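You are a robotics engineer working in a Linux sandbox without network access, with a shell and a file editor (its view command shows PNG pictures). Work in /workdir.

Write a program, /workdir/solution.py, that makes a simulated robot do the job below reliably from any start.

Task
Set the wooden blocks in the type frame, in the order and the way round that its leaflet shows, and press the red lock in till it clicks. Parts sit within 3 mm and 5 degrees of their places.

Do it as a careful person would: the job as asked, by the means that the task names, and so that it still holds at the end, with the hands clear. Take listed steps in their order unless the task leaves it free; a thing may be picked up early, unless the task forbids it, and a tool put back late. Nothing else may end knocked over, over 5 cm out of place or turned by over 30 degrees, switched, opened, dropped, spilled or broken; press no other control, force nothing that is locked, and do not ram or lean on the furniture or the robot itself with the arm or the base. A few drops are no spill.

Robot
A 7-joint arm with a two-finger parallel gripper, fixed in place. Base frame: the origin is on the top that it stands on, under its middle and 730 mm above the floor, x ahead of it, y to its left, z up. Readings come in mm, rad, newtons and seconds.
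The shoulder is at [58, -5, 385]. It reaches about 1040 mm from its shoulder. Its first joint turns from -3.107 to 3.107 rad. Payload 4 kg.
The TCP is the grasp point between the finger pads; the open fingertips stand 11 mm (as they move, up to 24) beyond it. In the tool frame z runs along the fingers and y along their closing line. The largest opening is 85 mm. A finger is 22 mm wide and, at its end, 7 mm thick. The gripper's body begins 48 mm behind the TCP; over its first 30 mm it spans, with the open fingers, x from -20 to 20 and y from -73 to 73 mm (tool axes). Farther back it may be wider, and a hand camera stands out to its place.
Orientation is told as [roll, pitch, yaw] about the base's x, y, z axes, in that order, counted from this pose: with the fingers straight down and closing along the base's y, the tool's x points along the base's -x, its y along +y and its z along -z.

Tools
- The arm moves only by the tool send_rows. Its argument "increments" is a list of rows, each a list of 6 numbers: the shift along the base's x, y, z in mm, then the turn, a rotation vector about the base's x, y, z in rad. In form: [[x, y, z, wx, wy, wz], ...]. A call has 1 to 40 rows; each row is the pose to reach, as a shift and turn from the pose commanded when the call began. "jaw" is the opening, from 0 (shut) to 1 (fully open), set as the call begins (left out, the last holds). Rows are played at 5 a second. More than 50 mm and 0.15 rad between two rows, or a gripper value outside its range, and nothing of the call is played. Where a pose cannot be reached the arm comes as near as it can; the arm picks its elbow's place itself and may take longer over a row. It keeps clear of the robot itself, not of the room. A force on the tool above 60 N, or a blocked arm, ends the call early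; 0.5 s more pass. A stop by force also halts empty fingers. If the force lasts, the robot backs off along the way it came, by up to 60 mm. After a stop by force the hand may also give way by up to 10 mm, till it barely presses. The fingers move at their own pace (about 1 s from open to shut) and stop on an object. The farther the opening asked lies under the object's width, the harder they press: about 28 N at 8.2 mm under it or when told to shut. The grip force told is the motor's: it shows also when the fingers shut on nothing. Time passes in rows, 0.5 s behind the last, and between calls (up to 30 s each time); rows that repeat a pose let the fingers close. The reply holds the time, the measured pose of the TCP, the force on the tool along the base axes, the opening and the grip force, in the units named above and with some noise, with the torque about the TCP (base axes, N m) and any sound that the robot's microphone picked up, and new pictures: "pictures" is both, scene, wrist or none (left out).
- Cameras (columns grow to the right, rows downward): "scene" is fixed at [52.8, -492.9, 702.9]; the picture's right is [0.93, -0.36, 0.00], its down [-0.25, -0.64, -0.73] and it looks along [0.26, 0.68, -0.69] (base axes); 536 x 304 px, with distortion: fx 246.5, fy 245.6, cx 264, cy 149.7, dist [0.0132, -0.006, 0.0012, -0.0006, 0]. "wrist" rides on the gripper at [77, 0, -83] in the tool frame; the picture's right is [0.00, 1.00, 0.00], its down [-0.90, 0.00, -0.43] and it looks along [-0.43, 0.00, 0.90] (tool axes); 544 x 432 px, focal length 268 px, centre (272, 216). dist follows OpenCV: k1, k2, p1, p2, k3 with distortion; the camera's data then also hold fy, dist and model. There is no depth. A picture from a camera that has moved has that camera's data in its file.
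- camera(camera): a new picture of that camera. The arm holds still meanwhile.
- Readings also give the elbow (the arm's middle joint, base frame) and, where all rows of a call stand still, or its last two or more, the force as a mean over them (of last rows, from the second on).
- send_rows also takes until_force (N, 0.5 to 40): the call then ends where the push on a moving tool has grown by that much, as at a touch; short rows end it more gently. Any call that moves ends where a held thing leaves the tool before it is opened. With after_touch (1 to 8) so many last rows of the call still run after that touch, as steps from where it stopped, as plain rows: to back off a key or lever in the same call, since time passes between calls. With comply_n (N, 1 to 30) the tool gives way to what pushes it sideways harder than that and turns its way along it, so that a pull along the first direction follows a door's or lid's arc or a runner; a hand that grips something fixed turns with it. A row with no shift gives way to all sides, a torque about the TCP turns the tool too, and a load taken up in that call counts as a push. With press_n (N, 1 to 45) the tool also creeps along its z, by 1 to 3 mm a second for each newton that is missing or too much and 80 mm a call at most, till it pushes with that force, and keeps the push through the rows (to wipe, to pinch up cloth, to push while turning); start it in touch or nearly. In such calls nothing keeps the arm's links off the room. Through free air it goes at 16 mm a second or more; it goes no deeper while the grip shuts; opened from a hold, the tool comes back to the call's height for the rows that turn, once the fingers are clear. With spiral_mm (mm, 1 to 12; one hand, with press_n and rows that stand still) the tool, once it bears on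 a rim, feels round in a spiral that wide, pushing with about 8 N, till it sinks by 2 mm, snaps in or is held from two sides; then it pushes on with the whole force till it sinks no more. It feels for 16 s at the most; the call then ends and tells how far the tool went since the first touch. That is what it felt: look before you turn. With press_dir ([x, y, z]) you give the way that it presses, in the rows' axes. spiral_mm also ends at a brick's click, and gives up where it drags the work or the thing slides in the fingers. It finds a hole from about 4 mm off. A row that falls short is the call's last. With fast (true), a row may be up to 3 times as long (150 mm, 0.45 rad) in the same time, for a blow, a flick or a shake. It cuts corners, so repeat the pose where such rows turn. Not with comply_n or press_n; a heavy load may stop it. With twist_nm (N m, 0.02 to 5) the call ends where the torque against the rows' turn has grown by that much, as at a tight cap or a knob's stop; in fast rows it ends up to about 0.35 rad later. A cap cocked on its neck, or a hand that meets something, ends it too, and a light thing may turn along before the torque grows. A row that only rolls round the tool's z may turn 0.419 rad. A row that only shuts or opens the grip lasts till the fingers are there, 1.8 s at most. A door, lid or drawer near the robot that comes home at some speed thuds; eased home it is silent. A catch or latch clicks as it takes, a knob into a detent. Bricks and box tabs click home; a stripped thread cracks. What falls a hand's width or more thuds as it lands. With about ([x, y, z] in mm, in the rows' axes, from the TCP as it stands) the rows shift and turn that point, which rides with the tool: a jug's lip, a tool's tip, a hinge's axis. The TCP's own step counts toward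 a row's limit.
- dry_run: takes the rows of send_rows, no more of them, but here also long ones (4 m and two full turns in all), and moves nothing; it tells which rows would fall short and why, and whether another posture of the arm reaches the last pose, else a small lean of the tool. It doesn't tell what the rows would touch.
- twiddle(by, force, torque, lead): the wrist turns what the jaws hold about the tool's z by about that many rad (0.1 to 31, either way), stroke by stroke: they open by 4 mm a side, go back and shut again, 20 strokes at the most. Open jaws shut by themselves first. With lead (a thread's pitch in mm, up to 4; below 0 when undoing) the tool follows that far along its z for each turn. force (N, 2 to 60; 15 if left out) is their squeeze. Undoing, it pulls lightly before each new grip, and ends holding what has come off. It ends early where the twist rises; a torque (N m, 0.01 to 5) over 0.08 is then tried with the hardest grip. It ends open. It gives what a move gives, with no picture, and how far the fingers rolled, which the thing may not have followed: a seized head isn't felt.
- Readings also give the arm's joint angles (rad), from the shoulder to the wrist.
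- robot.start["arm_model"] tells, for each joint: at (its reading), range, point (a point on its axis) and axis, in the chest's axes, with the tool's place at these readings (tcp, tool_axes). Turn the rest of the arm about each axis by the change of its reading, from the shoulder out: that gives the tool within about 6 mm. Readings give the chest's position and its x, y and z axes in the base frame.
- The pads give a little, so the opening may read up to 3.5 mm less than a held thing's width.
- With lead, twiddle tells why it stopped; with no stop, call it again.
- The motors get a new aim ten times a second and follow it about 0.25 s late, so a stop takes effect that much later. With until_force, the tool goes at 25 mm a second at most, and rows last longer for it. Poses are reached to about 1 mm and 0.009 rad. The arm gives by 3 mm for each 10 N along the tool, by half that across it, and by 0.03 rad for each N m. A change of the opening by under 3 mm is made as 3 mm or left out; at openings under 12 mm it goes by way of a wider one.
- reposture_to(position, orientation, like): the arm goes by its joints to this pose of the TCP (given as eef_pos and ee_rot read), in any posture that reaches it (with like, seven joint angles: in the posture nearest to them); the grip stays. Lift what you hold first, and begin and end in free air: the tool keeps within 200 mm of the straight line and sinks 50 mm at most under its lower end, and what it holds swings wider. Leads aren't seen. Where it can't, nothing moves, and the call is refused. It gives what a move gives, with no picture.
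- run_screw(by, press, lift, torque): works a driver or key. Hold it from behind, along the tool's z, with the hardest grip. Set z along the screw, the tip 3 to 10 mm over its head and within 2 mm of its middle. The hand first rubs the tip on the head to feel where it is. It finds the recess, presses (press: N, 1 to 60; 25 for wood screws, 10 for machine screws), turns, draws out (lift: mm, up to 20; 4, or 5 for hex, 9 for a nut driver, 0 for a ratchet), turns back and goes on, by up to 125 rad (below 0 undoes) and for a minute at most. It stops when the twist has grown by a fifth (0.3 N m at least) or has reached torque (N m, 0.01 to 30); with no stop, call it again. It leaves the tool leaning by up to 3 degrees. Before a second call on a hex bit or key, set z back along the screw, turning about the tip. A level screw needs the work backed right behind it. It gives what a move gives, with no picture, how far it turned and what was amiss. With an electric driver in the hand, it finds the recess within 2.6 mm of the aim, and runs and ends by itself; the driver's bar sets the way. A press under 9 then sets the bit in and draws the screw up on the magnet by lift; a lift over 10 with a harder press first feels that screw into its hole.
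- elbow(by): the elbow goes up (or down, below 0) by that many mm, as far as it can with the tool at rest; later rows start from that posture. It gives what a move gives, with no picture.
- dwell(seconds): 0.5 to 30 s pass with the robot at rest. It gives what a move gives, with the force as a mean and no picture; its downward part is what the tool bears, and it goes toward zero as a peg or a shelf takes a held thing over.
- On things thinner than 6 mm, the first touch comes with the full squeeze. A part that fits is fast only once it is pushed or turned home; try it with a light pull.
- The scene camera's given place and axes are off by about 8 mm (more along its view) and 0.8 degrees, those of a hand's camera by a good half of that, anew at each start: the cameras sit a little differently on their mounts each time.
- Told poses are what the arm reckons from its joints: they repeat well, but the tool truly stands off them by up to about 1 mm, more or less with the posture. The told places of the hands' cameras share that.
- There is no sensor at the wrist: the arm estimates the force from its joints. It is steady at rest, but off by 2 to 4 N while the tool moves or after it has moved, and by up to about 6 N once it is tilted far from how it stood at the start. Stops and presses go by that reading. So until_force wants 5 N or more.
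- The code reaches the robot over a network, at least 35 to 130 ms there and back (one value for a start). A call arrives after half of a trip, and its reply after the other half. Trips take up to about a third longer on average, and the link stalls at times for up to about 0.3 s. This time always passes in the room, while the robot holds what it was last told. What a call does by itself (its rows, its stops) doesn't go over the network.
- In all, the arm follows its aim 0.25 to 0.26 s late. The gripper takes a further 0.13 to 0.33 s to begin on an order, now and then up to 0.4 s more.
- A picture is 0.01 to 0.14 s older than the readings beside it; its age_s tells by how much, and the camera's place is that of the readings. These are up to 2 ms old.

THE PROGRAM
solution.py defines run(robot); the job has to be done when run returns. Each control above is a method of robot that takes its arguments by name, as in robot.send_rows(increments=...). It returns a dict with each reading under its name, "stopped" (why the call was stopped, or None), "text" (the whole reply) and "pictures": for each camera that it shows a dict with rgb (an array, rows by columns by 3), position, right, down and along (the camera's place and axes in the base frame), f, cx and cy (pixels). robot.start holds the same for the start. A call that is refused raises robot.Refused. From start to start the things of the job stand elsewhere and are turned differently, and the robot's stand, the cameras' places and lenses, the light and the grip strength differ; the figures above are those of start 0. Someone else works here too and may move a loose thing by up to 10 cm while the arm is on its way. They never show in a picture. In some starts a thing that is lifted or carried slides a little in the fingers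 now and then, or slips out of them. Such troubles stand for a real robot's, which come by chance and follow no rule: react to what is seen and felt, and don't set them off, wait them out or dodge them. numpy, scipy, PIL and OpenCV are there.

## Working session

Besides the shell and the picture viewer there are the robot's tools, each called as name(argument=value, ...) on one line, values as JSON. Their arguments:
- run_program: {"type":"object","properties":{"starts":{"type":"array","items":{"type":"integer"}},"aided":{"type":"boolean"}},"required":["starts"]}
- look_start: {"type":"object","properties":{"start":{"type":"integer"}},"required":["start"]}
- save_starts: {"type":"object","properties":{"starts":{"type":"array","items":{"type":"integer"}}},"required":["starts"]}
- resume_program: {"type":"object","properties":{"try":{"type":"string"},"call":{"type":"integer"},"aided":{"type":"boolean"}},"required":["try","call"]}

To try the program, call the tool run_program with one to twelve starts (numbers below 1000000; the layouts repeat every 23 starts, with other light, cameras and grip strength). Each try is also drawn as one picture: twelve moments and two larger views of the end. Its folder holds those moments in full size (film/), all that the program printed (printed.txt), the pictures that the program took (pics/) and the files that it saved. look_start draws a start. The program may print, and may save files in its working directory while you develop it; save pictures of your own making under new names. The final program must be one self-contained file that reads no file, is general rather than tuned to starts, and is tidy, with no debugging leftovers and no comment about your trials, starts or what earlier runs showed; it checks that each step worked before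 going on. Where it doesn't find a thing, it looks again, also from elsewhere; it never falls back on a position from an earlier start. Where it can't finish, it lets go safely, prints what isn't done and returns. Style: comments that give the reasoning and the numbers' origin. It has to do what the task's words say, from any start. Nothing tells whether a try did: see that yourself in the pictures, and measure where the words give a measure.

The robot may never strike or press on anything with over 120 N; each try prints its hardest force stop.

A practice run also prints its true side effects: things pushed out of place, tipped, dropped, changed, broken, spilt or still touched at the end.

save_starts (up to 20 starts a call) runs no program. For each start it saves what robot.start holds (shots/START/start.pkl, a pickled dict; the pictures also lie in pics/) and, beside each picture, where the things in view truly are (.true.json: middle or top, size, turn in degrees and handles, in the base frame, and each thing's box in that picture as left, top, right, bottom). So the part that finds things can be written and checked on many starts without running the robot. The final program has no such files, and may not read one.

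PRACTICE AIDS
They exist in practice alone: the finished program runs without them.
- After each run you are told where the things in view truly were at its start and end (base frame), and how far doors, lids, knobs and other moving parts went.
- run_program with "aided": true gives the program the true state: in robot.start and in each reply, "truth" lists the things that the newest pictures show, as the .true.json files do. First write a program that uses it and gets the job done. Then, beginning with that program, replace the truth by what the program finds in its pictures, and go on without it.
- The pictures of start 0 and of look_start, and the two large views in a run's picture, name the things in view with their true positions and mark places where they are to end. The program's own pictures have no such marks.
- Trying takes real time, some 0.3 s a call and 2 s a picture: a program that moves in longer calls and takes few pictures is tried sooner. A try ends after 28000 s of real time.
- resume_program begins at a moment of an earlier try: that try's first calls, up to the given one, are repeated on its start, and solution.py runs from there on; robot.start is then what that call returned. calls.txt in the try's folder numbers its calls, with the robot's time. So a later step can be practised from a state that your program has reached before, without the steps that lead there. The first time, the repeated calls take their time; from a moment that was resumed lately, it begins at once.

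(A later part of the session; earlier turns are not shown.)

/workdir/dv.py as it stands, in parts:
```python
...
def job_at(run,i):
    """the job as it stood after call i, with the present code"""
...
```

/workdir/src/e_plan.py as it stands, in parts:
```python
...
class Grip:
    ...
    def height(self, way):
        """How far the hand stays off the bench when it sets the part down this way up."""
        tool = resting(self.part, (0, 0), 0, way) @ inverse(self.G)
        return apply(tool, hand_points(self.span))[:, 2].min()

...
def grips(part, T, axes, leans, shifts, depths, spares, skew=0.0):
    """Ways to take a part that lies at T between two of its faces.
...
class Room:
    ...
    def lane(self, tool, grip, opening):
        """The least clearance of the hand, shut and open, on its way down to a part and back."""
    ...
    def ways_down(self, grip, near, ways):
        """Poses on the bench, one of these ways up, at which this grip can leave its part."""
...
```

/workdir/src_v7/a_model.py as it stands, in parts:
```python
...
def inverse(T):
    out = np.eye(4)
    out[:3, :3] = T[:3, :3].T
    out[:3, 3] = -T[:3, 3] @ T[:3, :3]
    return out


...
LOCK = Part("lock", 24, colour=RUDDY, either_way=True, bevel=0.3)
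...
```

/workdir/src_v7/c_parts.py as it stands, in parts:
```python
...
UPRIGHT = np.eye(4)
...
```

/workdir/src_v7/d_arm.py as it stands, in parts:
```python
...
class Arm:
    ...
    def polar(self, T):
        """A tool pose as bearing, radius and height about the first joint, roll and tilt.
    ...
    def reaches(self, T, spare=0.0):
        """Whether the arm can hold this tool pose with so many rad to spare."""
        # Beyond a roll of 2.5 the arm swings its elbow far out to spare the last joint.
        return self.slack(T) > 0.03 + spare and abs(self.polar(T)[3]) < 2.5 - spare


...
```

run_program(starts=[65,111,92])

```text
start 65: the program ran to its end; ended at 532 s after 270 calls; force stops 0; side effects: none; picture: runs/036_start65/film.png
truly, at the start (base frame, mm): drop block middle [366.0, 445.0, 12.0], turned -26.0 degrees; letter t block middle [41.0, 343.0, 12.0], turned 22.0 degrees; letter n block middle [276.0, 130.0, 12.0], turned 140.0 degrees; letter i block middle [-103.0, 178.0, 12.0], turned 41.0 degrees; letter r block middle [222.0, 468.0, 12.0], turned -150.0 degrees; letter p block middle [146.0, 156.0, 12.0], turned 55.0 degrees; leaf block middle [335.0, 258.0, 12.0], turned 154.0 degrees; red lock middle [395.0, 371.0, 10.0], turned -165.0 degrees; scrap tray middle [438.0, 559.0, 13.0], turned 45.0 degrees; long clamp bar middle [668.0, 591.0, 5.0], turned 47.0 degrees
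truly, at the end (base frame, mm): drop block middle [42.0, 162.0, 20.0], turned 45.0 degrees; letter t block middle [63.0, 183.0, 20.0], turned 45.0 degrees; letter n block middle [88.0, 208.0, 20.0], turned -135.0 degrees; letter i block middle [109.0, 228.0, 20.0], turned -135.0 degrees; letter r block middle [128.0, 248.0, 20.0], turned 45.0 degrees; letter p block middle [153.0, 274.0, 20.0], turned 45.0 degrees; leaf block middle [182.0, 302.0, 20.0], turned 45.0 degrees; red lock middle [206.0, 327.0, 18.0], turned -135.0 degrees; scrap tray middle [438.0, 559.0, 13.0], turned 45.0 degrees; type leaflet middle [-162.0, 401.0, 133.0], turned 52.0 degrees
truly, parts that move: kit box inner wall turns from 90 (shut) to 0 (open) degrees: 0 at the start, 0 to 0 on the way, 0 at the end

start 111: the program ran to its end; ended at 468 s after 240 calls; force stops 0; side effects: none; picture: runs/036_start111/film.png
truly, at the start (base frame, mm): drop block middle [366.0, 445.0, 12.0], turned -26.0 degrees; letter t block middle [41.0, 343.0, 12.0], turned 22.0 degrees; letter n block middle [276.0, 130.0, 12.0], turned 140.0 degrees; letter i block middle [-103.0, 178.0, 12.0], turned 41.0 degrees; letter r block middle [222.0, 468.0, 12.0], turned -150.0 degrees; letter p block middle [146.0, 156.0, 12.0], turned 55.0 degrees; leaf block middle [335.0, 258.0, 12.0], turned 154.0 degrees; red lock middle [395.0, 371.0, 10.0], turned -165.0 degrees; scrap tray middle [438.0, 559.0, 13.0], turned 45.0 degrees
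truly, at the end (base frame, mm): drop block middle [42.0, 162.0, 20.0], turned 45.0 degrees; letter t block middle [63.0, 183.0, 20.0], turned 45.0 degrees; letter n block middle [88.0, 208.0, 20.0], turned -135.0 degrees; letter i block middle [109.0, 229.0, 20.0], turned -135.0 degrees; letter r block middle [128.0, 248.0, 20.0], turned 45.0 degrees; letter p block middle [154.0, 273.0, 20.0], turned 45.0 degrees; leaf block middle [181.0, 301.0, 20.0], turned 45.0 degrees; red lock middle [206.0, 327.0, 18.0], turned -135.0 degrees; scrap tray middle [438.0, 559.0, 13.0], turned 45.0 degrees; type leaflet middle [-162.0, 401.0, 133.0], turned 52.0 degrees
truly, parts that move: kit box right front ear turns from 90 (shut) to 0 (open) degrees: -0 at the start, -0 to -0 on the way, -0 at the end; kit box inner wall turns from 90 (shut) to 0 (open) degrees: 0 at the start, 0 to 0 on the way, 0 at the end

start 92: the program ran to its end; ended at 723 s after 396 calls; force stops 0; side effects: none; picture: runs/036_start92/film.png
truly, at the start (base frame, mm): drop block middle [492.0, 72.0, 12.0], turned 168.0 degrees; letter t block middle [320.0, 199.0, 12.0], turned -72.0 degrees; letter n block middle [662.0, 216.0, 12.0], turned -72.0 degrees; letter i block middle [174.0, -27.0, 12.0], turned 149.0 degrees; letter r block middle [612.0, 288.0, 12.0], turned -18.0 degrees; letter p block middle [302.0, -189.0, 12.0], turned -27.0 degrees; leaf block middle [342.0, -25.0, 12.0], turned -105.0 degrees; red lock middle [396.0, 66.0, 10.0], turned -51.0 degrees; type leaflet middle [230.0, 339.0, 133.0], turned 56.0 degrees
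truly, at the end (base frame, mm): drop block middle [254.0, 21.0, 20.0], turned 45.0 degrees; letter t block middle [274.0, 42.0, 20.0], turned 45.0 degrees; letter n block middle [300.0, 66.0, 20.0], turned 45.0 degrees; letter i block middle [321.0, 87.0, 20.0], turned -135.0 degrees; letter r block middle [340.0, 107.0, 20.0], turned 45.0 degrees; red lock middle [400.0, -5.0, 25.0], turned -84.0 degrees; blue ink middle [120.0, -283.0, 14.0], turned 65.0 degrees; green tape middle [46.0, -230.0, 10.0], turned 45.0 degrees; pink ink middle [71.0, -361.0, 14.0], turned 65.0 degrees; mini squeegee middle [-64.0, -213.0, 9.0], turned 129.0 degrees; type leaflet middle [230.0, 339.0, 133.0], turned 56.0 degrees
truly, parts that move: kit box inner wall turns from 90 (shut) to 0 (open) degrees: 0 at the start, 0 to 0 on the way, 0 at the end; kit box wall top turns from 90 (shut) to 0 (open) degrees: -0 at the start, -0 to -0 on the way, -0 at the end; kit box left front ear turns from 90 (shut) to 0 (open) degrees: -0 at the start, -0 to -0 on the way, -0 at the end
Not done: too many attempts failed.  The lock is not pressed in; blocks not set: none.
```

```bash
cd /workdir; export OMP_NUM_THREADS=1; grep -n "TAKE\|SET DOWN\|LOST\|FORGET\|EXAMINE\|FOUND\|UNWOUND\|PROOF\|pressed" runs/036_start92/notes.txt | cut -c1-200; grep -n "TAKE\|SET DOWN\|LOST\|FORGET\|EXAMINE\|FOUND\|UNWOUND" runs/036_start65/notes.txt runs/036_start111/notes.txt| cut -c1-200; python3 t46.py 036
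```

```text
29:TAKE drop axis 1 cost 14.4 room 11.7 64 [-7.69  0.   23.69]
34:   FORGET drop 0.1 0.0
39:   FOUND drop
40:TAKE drop axis 1 cost 14.4 room 11.7 64 [-7.69  0.   23.69]
68:TAKE T axis 1 cost 10.8 room 5.9 64 [-7.77  0.   24.64]
98:TAKE N axis 1 cost 2.7 room 11.7 64 [ 1.16  0.   23.56]
129:TAKE I axis 1 cost 9.9 room 3.7 64 [ 4.53  0.   17.32]
144:SET DOWN I [ 321.57 -109.03   10.5 ] [0. 0. 1.]
155:TAKE I axis 1 cost 1.6 room 11.7 64 [-2.5   0.   22.37]
163:   FOUND P
189:TAKE R axis 1 cost 0.3 room 11.7 64 [ 0.   -0.   22.37]
218:TAKE P axis 1 cost 0.3 room 11.7 64 [-0.    0.   22.37]
248:TAKE leaf axis 1 cost 0.3 room 11.7 64 [ 0.    0.   22.37]
281:PROOFREAD unseen []
291:TAKE lock axis 1 cost 24.3 room 5.2 64 [-3.96 -0.   20.82]
311:TAKE lock axis 1 cost 0.3 room 10.3 64 [ 0.   -0.   22.37]
336:UNWOUND [-0.611, 0.499, 0.0, 2.396, -0.024, 0.239, -1.963]
340:LOST lock
366:   FOUND lock
371:EXAMINE [439.2   -8.34  10.5 ] 3 lock 0.91 [423.9  -17.51  10.36] [ 0.    0.04 -1.  ] -1.09
372:TAKE lock axis 0 cost 15.2 room 6.6 38 [ 7.85  0.   21.42]
396:SET DOWN lock [420.55 -10.02  25.  ] [0. 1. 0.]
407:LOST lock
436:EXAMINE [405.7  -16.75  10.5 ] 3 lock 0.94 [410.73 -17.71  25.11] [0.01 1.   0.01] -0.14
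437:TAKE lock axis 0 cost 20.3 room 18.1 38 [-0.59  0.   25.18]
454:TAKE lock axis 0 cost 83.1 room 26.1 54 [ 0.36  0.   30.2 ]
477:LOST lock
507:EXAMINE [402.13 -12.42  10.5 ] 3 lock 0.91 [408.13 -14.15  25.04] [0.01 1.   0.01] -0.2
508:TAKE lock axis 0 cost 20.3 room 18.1 38 [-0.59  0.   25.18]
525:TAKE lock axis 0 cost 83.1 room 26.1 54 [ 0.36  0.   30.2 ]
548:LOST lock
578:EXAMINE [399.2   -8.33  10.5 ] 3 lock 0.84 [405.13 -10.38  24.58] [0.01 1.   0.01] -0.65
579:TAKE lock axis 0 cost 20.3 room 18.1 38 [-0.59  0.   25.18]
594:TAKE lock axis 0 cost 81.3 room 18.1 54 [-3.1   0.   23.65]
613:LOST lock
640:UNWOUND [-0.333, 0.504, -0.026, 2.389, 0.031, 0.248, 1.911]
660:EXAMINE [394.26  -1.83  10.5 ] 3 lock 0.94 [400.52  -4.72  24.79] [0.01 1.   0.01] -0.38
runs/036_start65/notes.txt:51:TAKE drop axis 1 cost 0.3 room 11.7 64 [ 0.    0.   22.37]
runs/036_start65/notes.txt:79:TAKE T axis 1 cost 0.3 room 11.7 64 [ 0.    0.   22.37]
runs/036_start65/notes.txt:105:TAKE N axis 1 cost 2.8 room 11.7 64 [-5.    0.   22.37]
runs/036_start65/notes.txt:152:   FOUND I
runs/036_start65/notes.txt:154:EXAMINE [-102.67  195.55   10.5 ] 3 I 0.65 [-102.86  177.93   10.88] [-0.01 -0.    1.  ] 0.28
runs/036_start65/notes.txt:171:   FOUND I
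runs/036_start65/notes.txt:174:EXAMINE [-102.86  177.93   10.5 ] 2 I 0.62 [-102.66  178.05   10.71] [0.03 0.01 1.  ] -0.29
runs/036_start65/notes.txt:175:TAKE I axis 0 cost 75.6 room 0.8 49 [-12.16   0.    32.51]
runs/036_start65/notes.txt:189:SET DOWN I [-18.29 328.03  10.5 ] [0. 0. 1.]
runs/036_start65/notes.txt:201:TAKE I axis 1 cost 1.6 room 11.7 64 [-2.5   0.   22.37]
runs/036_start65/notes.txt:209:TAKE I axis 1 cost 1.6 room 11.7 64 [-2.5  -0.   22.37]
runs/036_start65/notes.txt:237:TAKE R axis 1 cost 0.3 room 11.7 64 [ 0.    0.   22.37]
runs/036_start65/notes.txt:250:LOST R
runs/036_start65/notes.txt:257:   FOUND R
runs/036_start65/notes.txt:258:TAKE R axis 1 cost 0.3 room 11.7 64 [ 0.    0.   22.37]
runs/036_start65/notes.txt:286:TAKE P axis 0 cost 18.9 room 3.6 48 [-2.85  0.   26.58]
runs/036_start65/notes.txt:307:SET DOWN P [250.41 229.05  10.5 ] [0. 0. 1.]
runs/036_start65/notes.txt:313:LOST P
runs/036_start65/notes.txt:323:   FOUND P
runs/036_start65/notes.txt:324:TAKE P axis 1 cost 0.3 room 11.7 64 [-0.    0.   22.37]
runs/036_start65/notes.txt:354:TAKE leaf axis 1 cost 0.3 room 11.7 64 [-0.    0.   22.37]
runs/036_start65/notes.txt:411:TAKE lock axis 1 cost 0.3 room 11.7 64 [ 0.    0.   22.37]
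runs/036_start111/notes.txt:31:TAKE drop axis 1 cost 0.3 room 11.7 64 [ 0.    0.   22.37]
runs/036_start111/notes.txt:59:TAKE T axis 1 cost 0.3 room 11.7 64 [ 0.    0.   22.37]
runs/036_start111/notes.txt:85:TAKE N axis 1 cost 1.6 room 11.7 64 [-2.5   0.   22.37]
runs/036_start111/notes.txt:133:   FOUND I
runs/036_start111/notes.txt:135:EXAMINE [-98.82 180.63  10.5 ] 3 I 0.64 [-102.38  178.54   11.15] [-0.   -0.01  1.  ] 0.52
runs/036_start111/notes.txt:152:   FOUND I
runs/036_start111/notes.txt:155:EXAMINE [-102.38  178.54   10.5 ] 2 I 0.61 [-102.05  178.75   11.06] [-0.01  0.01  1.  ] 0.12
runs/036_start111/notes.txt:156:TAKE I axis 0 cost 75.6 room 1.1 49 [-12.16   0.    32.51]
runs/036_start111/notes.txt:170:SET DOWN I [-18.07 328.34  10.5 ] [0. 0. 1.]
runs/036_start111/notes.txt:182:TAKE I axis 1 cost 1.6 room 11.7 64 [-2.5   0.   22.37]
runs/036_start111/notes.txt:212:TAKE R axis 1 cost 0.3 room 11.7 64 [ 0.    0.   22.37]
runs/036_start111/notes.txt:242:TAKE P axis 0 cost 18.9 room 3.6 48 [-2.85  0.   26.58]
runs/036_start111/notes.txt:263:SET DOWN P [250.62 229.31  10.5 ] [0. 0. 1.]
runs/036_start111/notes.txt:271:TAKE P axis 1 cost 0.3 room 11.7 64 [ 0.    0.   22.37]
runs/036_start111/notes.txt:306:TAKE leaf axis 1 cost 0.3 room 11.7 64 [ 0.    0.   22.37]
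runs/036_start111/notes.txt:363:TAKE lock axis 1 cost 0.3 room 11.7 64 [ 0.    0.   22.37]
036_start111 78 9 side -78>-212 z680 inplane 0.57>0.46 sideways -0.00>-0.00 j6 0.62>0.86 j5 1.04 j7 -1.06
036_start111 80 9 side -212>-262 z621 inplane 0.46>0.46 sideways -0.00>0.00 j6 0.86>1.08 j5 1.17 j7 0.01
036_start111 82 8 side -221>-250 z616 inplane 0.46>0.56 sideways 0.00>-0.00 j6 0.90>1.10 j5 1.13 j7 0.93
036_start111 88 9 side -188>-214 z678 inplane 0.56>0.47 sideways -0.00>0.00 j6 0.85>0.87 j5 1.04 j7 0.01
036_start65 96 9 side -80>-216 z677 inplane 0.57>0.46 sideways 0.00>0.00 j6 0.62>0.87 j5 1.05 j7 -1.06
036_start65 98 9 side -216>-264 z618 inplane 0.46>0.47 sideways 0.00>0.00 j6 0.87>1.10 j5 1.17 j7 0.01
036_start65 100 8 side -222>-250 z615 inplane 0.47>0.56 sideways 0.00>0.00 j6 0.90>1.11 j5 1.13 j7 0.93
036_start65 106 9 side -189>-214 z678 inplane 0.56>0.47 sideways 0.00>-0.01 j6 0.86>0.87 j5 1.04 j7 0.01
036_start65 120 10 side -119>-166 z638 inplane 0.48>0.43 sideways -0.11>-0.14 j6 0.68>0.80 j5 1.04 j7 -0.57
036_start65 190 4 side -112>-179 z587 inplane 0.00>0.13 sideways 0.35>0.41 j6 -0.01>0.20 j5 0.96 j7 -1.56
036_start92 355 4 side -66>-191 z592 inplane 0.24>-0.14 sideways 0.34>0.57 j6 0.27>-0.13 j5 -0.43 j7 1.60
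036_start92 376 4 side 121>263 z576 inplane 0.47>0.61 sideways 0.09>-0.00 j6 -0.70>-1.27 j5 1.98 j7 -3.06
666 [ 30.18 120.04 214.57 267.03]
```

View /workdir/runs/036_start92/film.png

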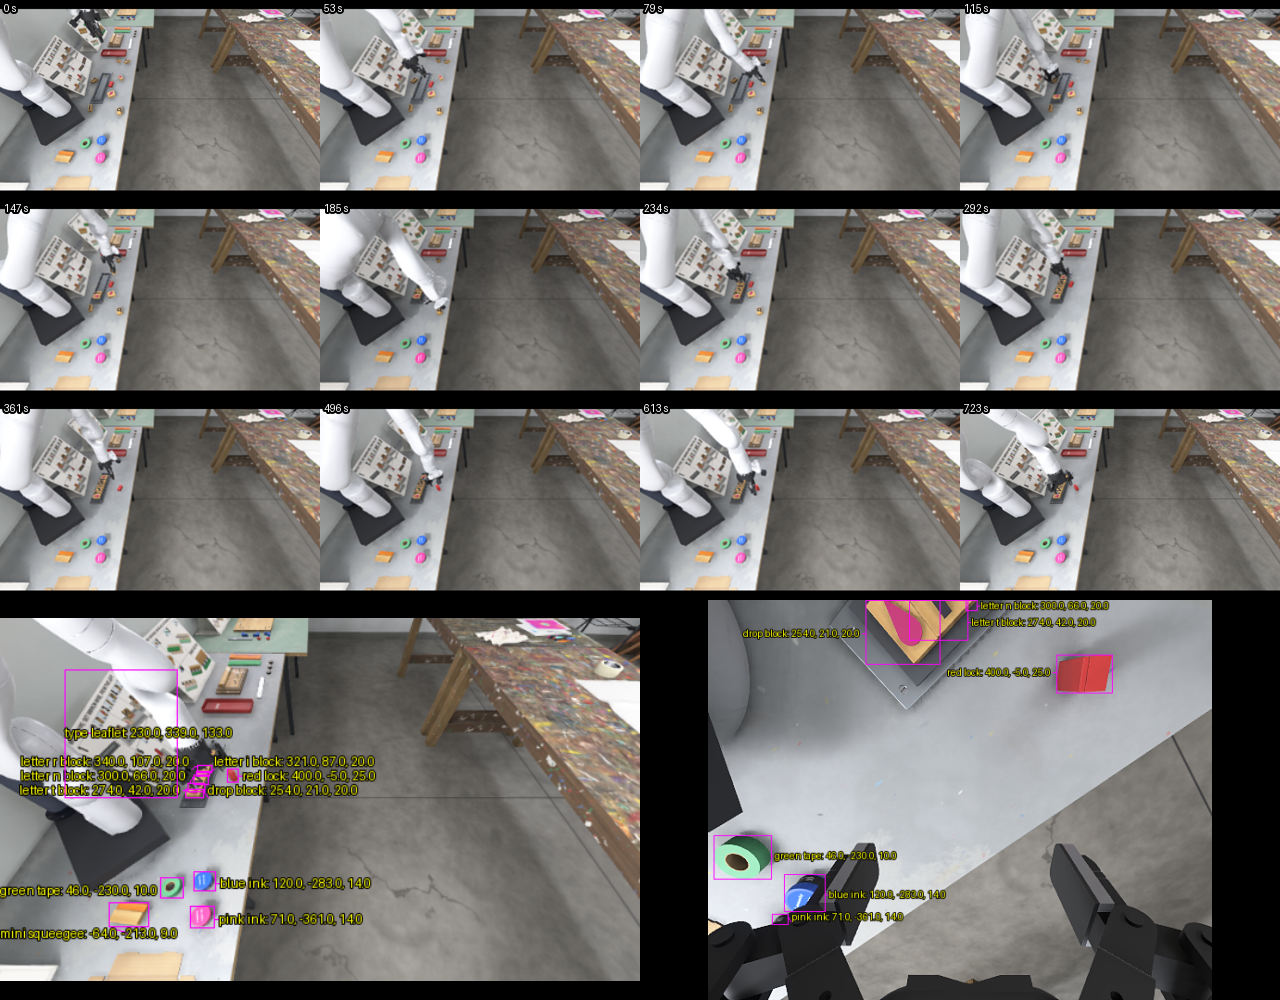

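```bash
cd /workdir; sed -n '288,480p' runs/036_start92/notes.txt | cut -c1-250
```

```text
fit R ['0.90'] [340.6  107.61  18.5 ] 44.97 0.0 [-0.32 -0.3  -0.  ]
fit P ['0.98'] [365.56 132.79  18.5 ] 45.68 0.0 [-0.52 -0.16 -0.  ]
fit leaf ['0.95'] [393.6  159.96  18.5 ] 44.66 0.0 [-0.63 -0.78 -0.  ]
TAKE lock axis 1 cost 24.3 room 5.2 64 [-3.96 -0.   20.82]
   #163 t=302 4 {'jaw': 0.75} [341.6, 100.0, 123.5] F [-0.6, 1.1, -0.3] w 64.0 
   #164 t=303 4 {'jaw': 0.75} [348.2, 98.1, 116.7] F [-0.5, 0.3, 0.0] w 64.0 
   #165 t=305 4 {'jaw': 0.75} [354.1, 95.0, 109.3] F [1.5, 0.8, 0.1] w 64.0 
   #166 t=306 4 {'jaw': 0.75} [360.0, 91.8, 103.0] F [0.4, 0.8, -0.7] w 64.0 
   #167 t=308 4 {'jaw': 0.75} [366.7, 88.3, 96.8] F [0.3, 3.4, 0.8] w 64.0 
   #168 t=309 4 {'jaw': 0.75} [372.2, 85.1, 90.0] F [1.3, 1.7, -0.9] w 64.0 
   #169 t=311 4 {'jaw': 0.75} [378.5, 81.9, 82.8] F [1.2, 0.3, -0.2] w 64.0 
   #170 elbow t=316 [378.8, 81.5, 82.6] [271.2, 211.9, 680.9] ['out of reach, approached as far as the arm can: row 1']
   #171 t=317 4 {'jaw': 0.75} [384.5, 77.4, 75.4] F [-0.4, 1.7, 0.1] w 64.0 
   #172 t=319 3 {'jaw': 0.75} [389.2, 74.8, 70.9] F [-1.0, 0.5, -1.3] w 64.0 
   #173 camera
frame 0.55 [0. 0. 0.] [0. 0. 0.]
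fit lock ['0.57', '0.00', '0.00', '1.00'] [394.99  67.04  10.5 ] 129.03 0.0 
fit N ['0.83'] [298.8   66.54  18.5 ] 45.02 0.0 [-1.12  0.23 -0.  ]
fit I ['0.73'] [320.    87.81  18.5 ] 45.26 0.0 [-0.74  0.27 -0.  ]
fit R ['0.77'] [339.59 107.74  18.5 ] 45.03 0.0 [-0.95  0.5  -0.  ]
fit P ['0.78'] [364.75 133.    18.5 ] 44.84 0.0 [-0.94  0.57 -0.  ]
fit leaf ['0.78'] [393.24 160.12  18.5 ] 45.15 0.0 [-0.77 -0.41 -0.  ]
recognise [('lock', 0.93)]
TAKE lock axis 1 cost 0.3 room 10.3 64 [ 0.   -0.   22.37]
   #174 elbow t=321 [389.4, 75.0, 70.9] [299.0, 206.1, 663.0] ['out of reach, approached as far as the arm can: row 1']
   #175 t=323 4 {'jaw': 0.75} [389.8, 73.3, 71.3] F [0.7, 0.5, 1.4] w 64.0 
   #176 t=324 4 {'jaw': 0.75} [390.6, 73.4, 71.7] F [0.6, 0.3, -0.8] w 64.0 
   #177 t=326 4 {'jaw': 0.75} [391.3, 72.9, 72.3] F [-1.1, 0.7, -0.7] w 64.0 
   #178 t=327 4 {'jaw': 0.75} [391.8, 71.2, 73.0] F [0.7, 2.1, -1.6] w 64.0 
   #179 t=328 4 {'jaw': 0.75} [392.5, 70.3, 73.0] F [-0.6, 1.3, 0.2] w 64.0 
   #180 t=330 4 {'jaw': 0.75} [393.1, 70.5, 73.5] F [0.2, 0.6, 0.6] w 64.0 
   #181 t=331 4 {'jaw': 0.75} [393.9, 69.2, 73.6] F [-0.2, 1.0, -0.4] w 64.0 
   #182 t=333 4 {'jaw': 0.75} [393.8, 68.3, 74.2] F [-0.5, -0.9, -0.9] w 64.0 
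   #183 t=334 3 {'jaw': 0.75} [394.4, 68.0, 75.1] F [0.5, 0.5, -1.5] w 64.0 
   #184 t=335 3 {'jaw': 0.75} [394.7, 67.1, 75.1] F [-2.3, 1.3, -0.6] w 64.0 
   #185 camera
frame 0.70 [0.   0.41 0.  ] [-0.    0.   -3.26]
fit R ['0.81'] [340.36 107.88  18.5 ] 44.29 0.0 [-0.3   0.06 -0.  ]
fit P ['0.76'] [365.08 133.47  18.5 ] 44.2 0.0 [-0.37  0.66 -0.  ]
fit lock ['0.96', '0.78', '0.00', '0.78'] [396.02  66.74  10.5 ] 129.46 0.0 
recognise [('lock', 0.97)]
   #186 t=337 1  [396.4, 66.8, 57.4] F [0.0, 0.3, 0.6] w 64.0 
   #187 t=339 9 {'until_force': 8} [396.0, 66.6, 33.2] F [0.6, 0.2, -1.0] w 64.0 
   #188 t=341 1 {'jaw': 0.47} [396.1, 66.7, 33.1] F [0.4, 0.4, -0.9] w 50.1 
   #189 t=342 4  [395.4, 66.5, 75.3] F [-0.1, 1.6, -0.2] w 50.1 
   #190 t=344 11  [378.2, 2.5, 100.1] F [-0.2, 1.8, -0.6] w 40.0 ['stopped in row 5: the held thing left the tool; the commanded pose is now the measured one']
   #191 t=346 9  [290.5, -157.5, 140.2] F [1.5, 1.2, -1.0] w 40.0 
   #192 reposture_to t=356 [290.9, -157.9, 139.8] [222.0, -120.1, 754.0] []
UNWOUND [-0.611, 0.499, 0.0, 2.396, -0.024, 0.239, -1.963]
   #193 t=359 9  [375.9, -71.9, 116.6] F [-0.1, 1.0, -1.1] w 40.0 
   #194 t=361 9  [425.8, 55.7, 95.0] F [-0.5, -0.3, 0.8] w 40.0 
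   #195 t=363 8  [422.6, 190.7, 75.2] F [-0.7, -0.2, -0.7] w 40.0 
LOST lock
   #196 t=365 1 {'jaw': 0.68} [422.2, 190.5, 75.1] F [-0.8, -2.1, -1.2] w 58.0 
   #197 t=366 1  [422.4, 190.2, 95.5] F [-1.5, 0.4, 0.5] w 58.0 
   #198 elbow t=368 [422.3, 190.1, 95.2] [338.0, 84.0, 690.1] ['out of reach, approached as far as the arm can: row 1']
   #199 t=370 7 {'jaw': 1.0} [406.1, 173.1, 136.0] F [0.6, -0.1, 0.4] w 84.8 
   #200 elbow t=372 [406.3, 173.6, 136.0] [298.1, 75.0, 724.0] ['out of reach, approached as far as the arm can: row 1']
   #201 t=374 6 {'jaw': 1.0} [392.1, 159.5, 170.6] F [-0.2, -0.7, 2.6] w 84.8 
   #202 camera
frame 0.78 [-0.06 -0.22 -0.  ] [ 0.   -0.   -3.78]
fit T ['0.88'] [274.08  41.69  18.5 ] 45.5 0.0 [-0.53  0.15 -0.  ]
fit N ['0.83'] [299.58  66.64  18.5 ] 44.39 0.0 [-0.49 -0.25 -0.  ]
fit I ['0.92'] [320.76  87.33  18.5 ] 45.04 0.0 [-0.54 -0.6  -0.  ]
fit R ['0.92'] [340.39 107.29  18.5 ] 44.83 0.0 [-0.7  -0.38 -0.  ]
fit P ['0.98'] [365.29 132.35  18.5 ] 44.82 0.0 [-1.02 -0.28 -0.  ]
fit leaf ['0.90'] [393.62 159.72  18.5 ] 45.18 0.0 [-0.78 -0.96 -0.  ]
   #203 t=378 11 {'jaw': 1.0} [306.8, -94.5, 169.7] F [1.2, -1.3, -0.1] w 84.8 
   #204 camera
   #205 t=380 8 {'jaw': 1.0} [329.9, -115.4, 169.7] F [1.3, 2.5, 1.2] w 84.8 
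   #206 t=382 8 {'jaw': 1.0} [350.0, -137.1, 170.0] F [1.7, 2.1, 0.1] w 84.8 
   #207 camera
   #208 t=385 7 {'jaw': 1.0} [379.9, -111.4, 169.7] F [-0.6, -0.7, -0.9] w 84.8 
   #209 t=387 7 {'jaw': 1.0} [406.0, -80.8, 170.6] F [1.4, 0.1, -0.6] w 84.8 
   #210 camera
frame 0.60 [ 0.23 -0.61 -0.  ] [-0.   0.  -3.1]
fit drop ['0.77'] [254.28  21.01  18.5 ] 44.32 0.0 [ 0.01 -0.48 -0.  ]
fit lock ['0.00', '0.00', '0.89', '0.00'] [423.88 -17.54  10.5 ] -56.02 180.0 
   FOUND lock
frame 0.87 [0.09 0.38 0.  ] [ 0.   -0.    1.24]
fit lock ['0.96', '0.00', '0.00', '0.00'] [423.99 -17.3   10.5 ] -56.03 180.0 
frame 0.96 [-0.09  0.79 -0.  ] [ 0.   -0.    4.33]
fit lock ['0.84', '0.00', '0.00', '0.00'] [423.8  -17.72  10.5 ] -55.08 180.0 
EXAMINE [439.2   -8.34  10.5 ] 3 lock 0.91 [423.9  -17.51  10.36] [ 0.    0.04 -1.  ] -1.09
TAKE lock axis 0 cost 15.2 room 6.6 38 [ 7.85  0.   21.42]
   #211 elbow t=399 [406.2, -81.0, 170.8] [270.0, 8.0, 750.1] ['out of reach, approached as far as the arm can: row 1']
   #212 t=401 4 {'jaw': 0.45} [409.5, -74.4, 160.9] F [1.6, 1.2, -1.1] w 38.0 
   #213 t=402 4 {'jaw': 0.45} [411.6, -68.1, 151.7] F [-1.1, 0.2, 0.8] w 38.0 
   #214 t=404 4 {'jaw': 0.45} [414.4, -61.8, 142.5] F [-1.3, -0.6, -0.8] w 38.0 
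   #215 t=405 4 {'jaw': 0.45} [417.4, -56.4, 132.9] F [-0.8, 0.1, 0.8] w 38.0 
   #216 t=406 4 {'jaw': 0.45} [420.5, -49.5, 124.3] F [1.3, -0.1, 1.3] w 38.0 
   #217 t=408 4 {'jaw': 0.45} [422.1, -42.8, 115.1] F [0.7, -0.3, 0.8] w 38.0 
   #218 t=409 4 {'jaw': 0.45} [423.7, -36.6, 106.0] F [-1.1, 0.0, 1.7] w 38.0 
   #219 t=411 4 {'jaw': 0.45} [426.4, -29.2, 96.5] F [-0.3, 1.5, 2.1] w 38.0 
   #220 t=412 4 {'jaw': 0.45} [428.7, -23.0, 87.3] F [0.6, 0.9, 0.5] w 38.0 
   #221 t=414 3 {'jaw': 0.45} [430.6, -17.6, 80.8] F [-1.7, -0.9, 2.1] w 38.0 
   #222 t=415 3 {'jaw': 0.45} [431.2, -12.5, 73.7] F [2.8, 0.2, 3.3] w 38.0 
   #223 camera
frame 0.55 [0. 0. 0.] [0. 0. 0.]
fit drop ['0.71'] [255.53  21.74  18.5 ] 47.33 0.0 [ 1.41 -0.84 -0.  ]
fit T ['0.76'] [276.75  43.31  18.5 ] 45.63 0.0 [ 2.51 -0.6  -0.  ]
fit N ['0.57'] [300.72  67.04  18.5 ] 44.07 0.0 [ 0.59 -0.78 -0.  ]
fit I ['0.78'] [321.11  87.28  18.5 ] 45.61 0.0 [-0.33 -0.89 -0.  ]
fit lock ['0.71', '0.00', '0.00', '0.00'] [424.24 -17.22  10.5 ] 124.16 180.0 
   #224 t=416 1  [432.1, -12.0, 56.4] F [1.8, -1.6, 3.3] w 38.0 
   #225 t=419 9 {'until_force': 8} [431.1, -12.0, 31.3] F [1.6, 0.2, 2.4] w 38.0 
   #226 t=420 1 {'jaw': 0.16} [431.2, -12.0, 31.4] F [1.8, 0.4, 2.8] w 24.1 
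   #227 t=422 4  [431.5, -12.4, 73.8] F [0.6, 1.1, 1.4] w 24.1 
SET DOWN lock [420.55 -10.02  25.  ] [0. 1. 0.]
   #228 t=423 4  [430.8, -9.6, 74.3] F [-0.1, -1.9, 3.4] w 24.1 
   #229 t=425 4  [427.8, -6.7, 74.1] F [0.9, 0.3, 2.2] w 24.1 
   #230 t=426 4  [428.3, -4.4, 74.3] F [0.3, 1.5, 0.6] w 24.1 
   #231 t=428 4  [426.7, -1.7, 74.1] F [0.3, 0.6, 1.0] w 24.1 
   #232 t=429 4  [424.9, 1.4, 74.4] F [-0.2, -0.5, 1.1] w 24.1 
   #233 t=431 4  [423.4, 3.6, 75.0] F [1.3, 2.2, 0.9] w 24.1 
   #234 t=432 4  [423.1, 6.4, 74.9] F [2.6, 0.7, 1.3] w 24.1 
   #235 elbow t=434 [423.0, 6.3, 75.2] [348.0, 224.7, 594.2] ['out of reach, approached as far as the arm can: row 1']
   #236 t=435 4  [421.5, 8.7, 74.8] F [0.2, 2.2, 1.5] w 24.1 
   #237 t=436 3  [420.3, 10.9, 76.2] F [-1.0, 2.7, 2.0] w 14.0 ['stopped in row 3: the held thing left the tool; the commanded pose is now the measured one']
LOST lock
   #238 t=438 1 {'jaw': 0.38} [420.4, 10.9, 76.2] F [-0.7, 2.8, 1.9] w 32.0 
   #239 t=439 1  [420.6, 11.6, 96.3] F [0.0, 1.7, 2.8] w 32.0 
   #240 elbow t=441 [420.1, 11.3, 96.2] [324.1, 242.0, 606.1] ['out of reach, approached as far as the arm can: row 1']
   #241 t=443 4 {'jaw': 1.0} [416.6, 17.4, 116.1] F [1.2, 2.1, -1.1] w 85.2 
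   #242 t=444 4 {'jaw': 1.0} [413.0, 22.6, 135.8] F [-0.1, 1.3, -0.3] w 85.2 
   #243 t=446 4 {'jaw': 1.0} [409.6, 28.8, 155.3] F [1.6, 1.5, 0.3] w 85.2 
   #244 t=447 3 {'jaw': 1.0} [406.4, 31.6, 170.8] F [0.3, -0.5, -1.3] w 85.2 
   #245 camera
frame 0.96 [ 0.18  0.15 -0.  ] [ 0.   -0.   -1.16]
fit I ['0.88'] [321.06  87.42  18.5 ] 42.99 0.0 [-0.27 -0.76 -0.  ]
fit R ['0.88'] [340.72 107.85  18.5 ] 44.92 0.0 [-0.07 -0.21 -0.  ]
fit lock ['0.36', '0.00', '0.00', '0.00'] [394.62 -18.9   10.5 ] 90.07 0.0 
   #246 t=450 11 {'jaw': 1.0} [448.8, -123.4, 169.5] F [0.0, -0.6, 1.1] w 85.2 
   #247 camera
   #248 t=453 7 {'jaw': 1.0} [398.7, -132.6, 169.7] F [-0.6, 1.3, -0.1] w 85.2 
   #249 t=455 7 {'jaw': 1.0} [349.5, -138.0, 169.9] F [-0.8, 1.7, 0.4] w 85.2 
   #250 camera
   #251 elbow t=457 [349.8, -137.8, 169.8] [218.9, -96.0, 762.0] ['out of reach, approached as far as the arm can: row 1']
   #252 t=460 8 {'jaw': 1.0} [329.3, -115.4, 169.6] F [0.8, -1.6, -1.5] w 85.2 
   #253 t=462 8 {'jaw': 1.0} [307.6, -95.3, 170.1] F [-0.4, 0.3, -0.6] w 85.2 
   #254 camera
frame 0.76 [-0.03  0.89 -0.  ] [ 0.   -0.    0.68]
fit lock ['0.60', '0.53', '0.00', '0.53'] [410.64  -4.37  10.5 ] -5.13 0.0 
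frame 0.88 [ 0.06  0.15 -0.  ] [ 0.   -0.    1.08]
fit lock ['0.47', '0.61', '0.00', '0.61'] [410.41  -4.44  12.  ] -174.06 90.0 
frame 0.82 [ 0.31 -0.02 -0.  ] [ 0.   -0.    0.48]
fit drop ['0.86'] [254.12  20.99  18.5 ] 44.95 0.0 [-0.12 -0.37 -0.  ]
fit lock ['0.38', '0.39', '0.00', '0.39'] [417.62 -16.64  10.5 ] 91.66 0.0 
EXAMINE [405.7  -16.75  10.5 ] 3 lock 0.94 [410.73 -17.71  25.11] [0.01 1.   0.01] -0.14
TAKE lock axis 0 cost 20.3 room 18.1 38 [-0.59  0.   25.18]
   #255 elbow t=470 [307.8, -95.3, 170.1] [183.2, -128.9, 765.9] ['out of reach, approached as far as the arm can: row 1']
   #256 t=472 4 {'jaw': 0.45} [324.8, -88.4, 157.8] F [1.6, 0.5, 0.1] w 37.6 
   #257 t=473 4 {'jaw': 0.45} [342.0, -80.3, 146.9] F [0.3, -0.4, -1.0] w 37.6 
   #258 t=475 4 {'jaw': 0.45} [359.3, -71.7, 134.5] F [1.1, 0.4, -0.4] w 37.6 
   #259 t=476 4 {'jaw': 0.45} [377.0, -61.3, 123.4] F [-1.0, 1.1, 0.1] w 37.6 
   #260 t=478 4 {'jaw': 0.45} [392.8, -49.3, 111.5] F [-0.9, 1.1, 0.4] w 37.6 
   #261 t=479 3 {'jaw': 0.45} [404.8, -39.4, 102.6] F [1.0, -0.5, 0.5] w 37.6 
   #262 t=480 3 {'jaw': 0.45} [416.7, -29.3, 94.0] F [-1.0, -1.1, 1.1] w 37.6 
   #263 t=481 3 {'jaw': 0.45} [428.0, -17.5, 85.3] F [0.1, -1.4, 2.8] w 37.6 
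   #264 camera
frame 0.55 [0. 0. 0.] [0. 0. 0.]
fit N ['0.72'] [299.28  66.46  18.5 ] 48.51 0.0 [-0.84 -0.16 -0.  ]
fit I ['0.62'] [320.88  87.89  18.5 ] 46.6 0.0 [-0.07 -0.3  -0.  ]
fit R ['0.67'] [338.69 109.42  18.5 ] 45.18 0.0 [-0.39  2.33 -0.  ]
fit P ['0.64'] [363.95 134.78  18.5 ] 44.81 0.0 [-0.25  2.39 -0.  ]
fit lock ['0.00', '0.00', '0.88', '0.00'] [409.77 -17.98  25.  ] -89.91 90.0 
TAKE lock axis 0 cost 83.1 room 26.1 54 [ 0.36  0.   30.2 ]
   #265 t=487 4 {'jaw': 0.64} [425.3, -17.5, 86.0] F [0.5, -2.9, 1.4] w 53.6 
   #266 t=488 4 {'jaw': 0.64} [422.1, -19.2, 86.7] F [-1.1, -0.3, 1.6] w 53.6 
   #267 t=490 4 {'jaw': 0.64} [420.2, -18.7, 88.1] F [-1.9, -2.1, 0.2] w 53.6 
   #268 t=491 4 {'jaw': 0.64} [416.5, -19.0, 88.3] F [0.1, -1.6, -1.5] w 53.6 
   #269 t=493 4 {'jaw': 0.64} [413.5, -19.4, 89.8] F [0.7, -3.0, -0.2] w 53.6 
   #270 t=494 4 {'jaw': 0.64} [410.4, -19.8, 91.0] F [-1.5, 0.3, -0.8] w 53.6 
   #271 t=496 4 {'jaw': 0.64} [407.3, -20.0, 91.5] F [-0.9, 0.2, 0.2] w 53.6 
   #272 t=497 4 {'jaw': 0.64} [404.0, -20.6, 91.9] F [1.3, 2.0, -2.6] w 53.6 
   #273 t=499 3 {'jaw': 0.64} [402.0, -20.2, 93.1] F [0.1, 0.1, -0.9] w 53.6 
   #274 elbow t=504 [402.5, -20.2, 93.0] [299.1, -159.0, 691.9] ['out of reach, approached as far as the arm can: row 1']
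   #275 t=505 3 {'jaw': 0.64} [399.7, -20.4, 93.3] F [0.6, -0.4, -0.5] w 53.6 
   #276 t=506 3 {'jaw': 0.64} [398.4, -21.2, 94.2] F [-0.4, 2.0, -2.6] w 53.6 
   #277 camera
frame 0.61 [0.03 0.91 0.  ] [ 0.   -0.    1.31]
fit I ['0.78'] [320.54  87.89  18.5 ] 45.16 0.0 [-0.3  -0.06 -0.  ]
fit R ['0.87'] [340.42 108.75  18.5 ] 45.11 0.0 [ 0.36  0.63 -0.  ]
fit P ['0.84'] [365.53 134.64  18.5 ] 45.28 0.0 [ 0.77  1.18 -0.  ]
fit leaf ['0.85'] [394.01 161.89  18.5 ] 45.38 0.0 [ 1.02  0.29 -0.  ]
fit lock ['0.89', '0.40', '0.00', '0.40'] [410.63 -18.22  25.  ] -90.83 90.0 
   #278 t=508 1  [399.4, -21.1, 77.4] F [0.5, 1.0, 0.1] w 53.6 
   #279 t=511 9 {'until_force': 8} [398.7, -20.7, 52.7] F [1.9, 0.3, -0.6] w 53.6 
   #280 t=512 1 {'jaw': 0.16} [398.7, -20.8, 52.6] F [1.8, 0.2, -0.6] w 31.2 
LOST lock
   #281 t=514 1 {'jaw': 0.46} [398.7, -20.8, 52.6] F [1.9, 0.3, -0.7] w 40.0 
   #282 t=515 2  [398.1, -21.4, 95.1] F [2.7, 1.2, -1.3] w 40.0 
   #283 t=517 4 {'jaw': 1.0} [400.9, -10.8, 109.9] F [1.2, 1.4, -1.8] w 85.2 
```

```bash
cd /workdir; export OMP_NUM_THREADS=1; cat > t56.py <<'E'
from dv import *
j=job_at('036_start92',264); room=j.room; arm=j.arm
part=LOCK; T=room.parts[part]; print(T)
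C=grips(part, T, axes=(0, 1), spares=(14,), depths=(7, 4, -1, -5, -12),leans=np.arange(-1.2, 0.8, 0.15),shifts=(0,))
for g in C:
    tool=T@inverse(g.loose); h=g.height(UPRIGHT)
    if h>-5: print('cost %.0f'%g.cost,g.G[:3,3],arm.polar(tool),'h %.1f'%h,'reach',arm.reaches(tool),'lane %.1f'%room.lane(tool,g,g.opening),'down',next(room.ways_down(g,T,[UPRIGHT]),None) is not None)
E
timeout 500 python3 t56.py
```

```text
[[  0.    -0.    -1.   409.77]
 [ -1.     0.    -0.   -17.98]
 [  0.     1.    -0.    25.  ]
 [  0.     0.     0.     1.  ]]
cost 21 [-18.62  -0.    33.25] [ -0.05 341.31  62.02   0.05   0.04  -0.75] h -4.7 reach False lane -inf down False
cost 23 [ 7.57  0.   26.72] [ -0.05 345.54  52.35  -3.09   0.02  -0.45] h -5.0 reach False lane -inf down False
cost 24 [ 8.54  0.   30.69] [ -0.05 344.68  56.35  -3.09   0.02  -0.45] h -4.1 reach False lane -inf down False
cost 26 [10.93 -0.   37.31] [ -0.05 343.96  63.35  -3.09   0.02  -0.45] h -3.4 reach False lane -inf down False
cost 21 [11.58 -0.   29.61] [ -0.05 343.19  55.98  -3.09   0.03  -0.6 ] h -4.9 reach False lane -inf down False
cost 24 [15.09  0.   35.69] [ -0.05 342.65  62.98  -3.09   0.03  -0.6 ] h -4.3 reach False lane -inf down False
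cost 21 [18.62  0.   33.25] [ -0.05 341.31  62.02  -3.09   0.04  -0.75] h -4.7 reach False lane -inf down False
```

```bash
cd /workdir; export OMP_NUM_THREADS=1; sed -i 's/shifts=(0,))/shifts=(0,-4,4,-8,8,-12,12))/; s/if h>-5/if h>0/' t56.py; sed -i 's/^    if h>0: print(/    if h>0: print("%.2f"%arm.slack(tool),/' t56.py; timeout 500 python3 t56.py | head -70
```

```text
[[  0.    -0.    -1.   409.77]
 [ -1.     0.    -0.   -17.98]
 [  0.     1.    -0.    25.  ]
 [  0.     0.     0.     1.  ]]
-0.51 cost 28 [-4.09 -0.   22.41] [ -0.05 330.96  36.93   0.06   0.07  -1.2 ] h 3.7 reach False lane -inf down True
-0.51 cost 29 [-6.83  0.   23.64] [ -0.05 330.82  39.93   0.06   0.07  -1.2 ] h 3.9 reach False lane -inf down True
-0.53 cost 28 [-12.7    0.    22.33] [ -0.05 334.16  44.93   0.06   0.07  -1.2 ] h 0.5 reach False lane -inf down False
-0.52 cost 30 [-11.25   0.    26.06] [ -0.05 330.16  44.93   0.06   0.07  -1.2 ] h 4.5 reach False lane -inf down True
-0.54 cost 30 [-16.35   0.    23.98] [ -0.05 333.94  48.93   0.06   0.07  -1.2 ] h 0.8 reach False lane -inf down False
-0.53 cost 32 [-14.9    0.    27.71] [ -0.05 329.94  48.93   0.06   0.07  -1.2 ] h 4.8 reach False lane -inf down True
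-0.56 cost 34 [-22.64   0.    27.11] [ -0.05 333.3   55.93   0.06   0.07  -1.2 ] h 1.4 reach False lane -inf down True
-0.54 cost 39 [-21.19  -0.    30.84] [ -0.06 329.31  55.93   0.06   0.07  -1.2 ] h 5.4 reach False lane -inf down True
-0.48 cost 25 [-3.1   0.   23.65] [ -0.05 331.39  39.46   0.06   0.06  -1.05] h 3.4 reach False lane -inf down True
-0.49 cost 26 [-5.55  0.   25.4 ] [ -0.05 331.1   42.46   0.06   0.06  -1.05] h 3.7 reach False lane -inf down True
-0.49 cost 25 [-11.57   0.    24.96] [ -0.05 334.47  47.46   0.06   0.06  -1.05] h 0.3 reach False lane -inf down False
-0.51 cost 27 [-9.58  0.   28.43] [ -0.05 330.48  47.46   0.06   0.06  -1.05] h 4.3 reach False lane -inf down True
-0.51 cost 26 [-14.79   0.    27.39] [ -0.05 333.96  51.46   0.06   0.06  -1.05] h 0.8 reach False lane -inf down False
-0.52 cost 28 [-12.8    0.    30.86] [ -0.05 329.96  51.46   0.06   0.06  -1.05] h 4.8 reach False lane -inf down True
-0.53 cost 34 [-19.9    0.    32.56] [ -0.05 332.03  58.46   0.06   0.06  -1.05] h 2.7 reach False lane -inf down True
-0.55 cost 40 [-17.9    0.    36.03] [ -0.06 328.03  58.46   0.06   0.06  -1.05] h 6.7 reach False lane -inf down True
-0.30 cost 22 [-1.48 -0.   24.68] [ -0.05 331.95  41.5    0.06   0.05  -0.9 ] h 3.4 reach False lane -inf down True
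-0.31 cost 23 [-3.66  0.   26.77] [ -0.05 331.67  44.5    0.06   0.05  -0.9 ] h 3.7 reach False lane -inf down True
-0.30 cost 22 [-9.61  0.   27.31] [ -0.05 334.94  49.5    0.06   0.05  -0.9 ] h 0.4 reach False lane -inf down False
-0.33 cost 24 [-7.12 -0.   30.44] [ -0.05 330.95  49.5    0.06   0.05  -0.9 ] h 4.4 reach False lane -inf down True
-0.32 cost 24 [-11.99   0.    30.74] [ -0.05 333.74  53.5    0.06   0.05  -0.9 ] h 1.6 reach False lane -inf down True
-0.35 cost 26 [-9.51 -0.   33.87] [ -0.05 329.75  53.5    0.06   0.05  -0.9 ] h 5.6 reach False lane -inf down True
-0.34 cost 32 [-16.74   0.    36.02] [ -0.05 332.55  60.5    0.06   0.05  -0.9 ] h 2.8 reach False lane -inf down True
-0.38 cost 38 [-14.25   0.    39.16] [ -0.06 328.56  60.5    0.06   0.05  -0.9 ] h 6.8 reach False lane -inf down True
-0.25 cost 20 [ 0.59  0.   25.18] [ -0.05 332.77  43.02   0.06   0.04  -0.75] h 3.8 reach False lane -inf down True
-0.25 cost 19 [-4.21  0.   24.81] [ -0.05 336.53  46.02   0.06   0.04  -0.75] h 0.1 reach False lane -inf down False
-0.26 cost 21 [-1.28  0.   27.54] [ -0.05 332.53  46.02   0.06   0.04  -0.75] h 4.1 reach False lane -inf down True
-0.26 cost 21 [-6.77  0.   29.25] [ -0.05 335.38  51.02   0.06   0.04  -0.75] h 1.2 reach False lane -inf down True
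-0.27 cost 23 [-3.85  0.   31.98] [ -0.05 331.39  51.02   0.06   0.04  -0.75] h 5.2 reach False lane -inf down True
-0.28 cost 22 [-8.45  0.   33.16] [ -0.05 333.94  55.02   0.06   0.04  -0.75] h 2.6 reach False lane -inf down True
-0.29 cost 26 [-5.52  0.   35.88] [ -0.05 329.95  55.02   0.06   0.04  -0.75] h 6.6 reach False lane -inf down True
-0.29 cost 30 [-12.76  -0.    38.71] [ -0.05 333.32  62.02   0.06   0.04  -0.75] h 3.3 reach False lane -inf down True
-0.10 cost 24 [-1.92  0.   22.41] [ -0.05 338.88  44.35  -3.09   0.02  -0.45] h 1.7 reach False lane -inf down True
-0.11 cost 26 [-5.52  0.   24.15] [ -0.05 334.89  44.35  -3.09   0.02  -0.45] h 5.7 reach False lane -inf down True
-0.10 cost 25 [-1.   0.  25.3] [ -0.05 338.45  47.35  -3.09   0.02  -0.45] h 2.1 reach False lane -inf down True
-0.11 cost 27 [-4.6   0.   27.04] [ -0.05 334.46  47.35  -3.09   0.03  -0.45] h 6.1 reach False lane -inf down True
-0.11 cost 27 [ 0.36  0.   30.2 ] [ -0.05 337.55  52.35  -3.09   0.02  -0.45] h 3.0 reach False lane -inf down True
-0.12 cost 29 [-3.24  0.   31.94] [ -0.05 333.56  52.35  -3.09   0.03  -0.45] h 7.0 reach False lane -inf down True
-0.11 cost 28 [ 1.33  0.   34.17] [ -0.05 336.7   56.35  -3.09   0.02  -0.45] h 3.9 reach False lane -inf down True
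-0.13 cost 32 [-2.27  0.   35.91] [ -0.05 332.7   56.35  -3.09   0.03  -0.45] h 7.9 reach False lane -inf down True
-0.11 cost 28 [ 7.32  0.   39.05] [ -0.05 339.97  63.35  -3.09   0.02  -0.45] h 0.6 reach False lane -inf down False
-0.12 cost 36 [ 3.72 -0.   40.79] [ -0.05 335.97  63.35  -3.09   0.02  -0.45] h 4.6 reach False lane -inf down True
-0.13 cost 42 [ 0.12  0.   42.53] [ -0.05 331.98  63.35  -3.09   0.03  -0.45] h 8.6 reach False lane -inf down True
-0.19 cost 21 [ 0.32  0.   22.77] [ -0.05 337.76  43.98  -3.09   0.03  -0.6 ] h 0.6 reach False lane -inf down False
-0.21 cost 23 [-2.98  0.   25.03] [ -0.05 333.77  43.98  -3.09   0.03  -0.6 ] h 4.6 reach False lane -inf down True
-0.20 cost 22 [ 1.73 -0.   25.44] [ -0.05 337.42  46.98  -3.09   0.03  -0.6 ] h 0.9 reach False lane -inf down False
-0.21 cost 24 [-1.57  0.   27.7 ] [ -0.05 333.43  46.98  -3.09   0.03  -0.6 ] h 4.9 reach False lane -inf down True
-0.21 cost 24 [ 3.59  0.   30.23] [ -0.05 336.26  51.98  -3.09   0.03  -0.6 ] h 2.1 reach False lane -inf down True
-0.22 cost 26 [ 0.29  0.   32.49] [ -0.05 332.26  51.98  -3.09   0.03  -0.6 ] h 6.1 reach False lane -inf down True
-0.22 cost 25 [ 4.98 -0.   34.13] [ -0.05 335.2   55.98  -3.09   0.03  -0.6 ] h 3.1 reach False lane -inf down True
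-0.23 cost 30 [ 1.68  0.   36.38] [ -0.05 331.21  55.98  -3.09   0.03  -0.6 ] h 7.1 reach False lane -inf down True
-0.23 cost 34 [ 8.49  0.   40.21] [ -0.05 334.67  62.98  -3.09   0.03  -0.6 ] h 3.7 reach False lane -inf down True
-0.25 cost 20 [-0.59  0.   25.18] [ -0.05 332.77  43.02  -3.09   0.04  -0.75] h 3.8 reach False lane -inf down True
-0.25 cost 19 [ 4.21  0.   24.81] [ -0.05 336.53  46.02  -3.09   0.04  -0.75] h 0.1 reach False lane -inf down False
-0.26 cost 21 [ 1.28  0.   27.54] [ -0.05 332.53  46.02  -3.09   0.04  -0.75] h 4.1 reach False lane -inf down True
-0.26 cost 21 [ 6.77  0.   29.25] [ -0.05 335.38  51.02  -3.09   0.04  -0.75] h 1.2 reach False lane -inf down True
-0.27 cost 23 [ 3.85  0.   31.98] [ -0.05 331.39  51.02  -3.09   0.04  -0.75] h 5.2 reach False lane -inf down True
-0.28 cost 22 [ 8.45  0.   33.16] [ -0.05 333.94  55.02  -3.09   0.04  -0.75] h 2.6 reach False lane -inf down True
-0.29 cost 26 [ 5.52  0.   35.88] [ -0.05 329.95  55.02  -3.09   0.04  -0.75] h 6.6 reach False lane -inf down True
-0.29 cost 30 [12.76  0.   38.71] [ -0.05 333.32  62.02  -3.09   0.04  -0.75] h 3.3 reach False lane -inf down True
```

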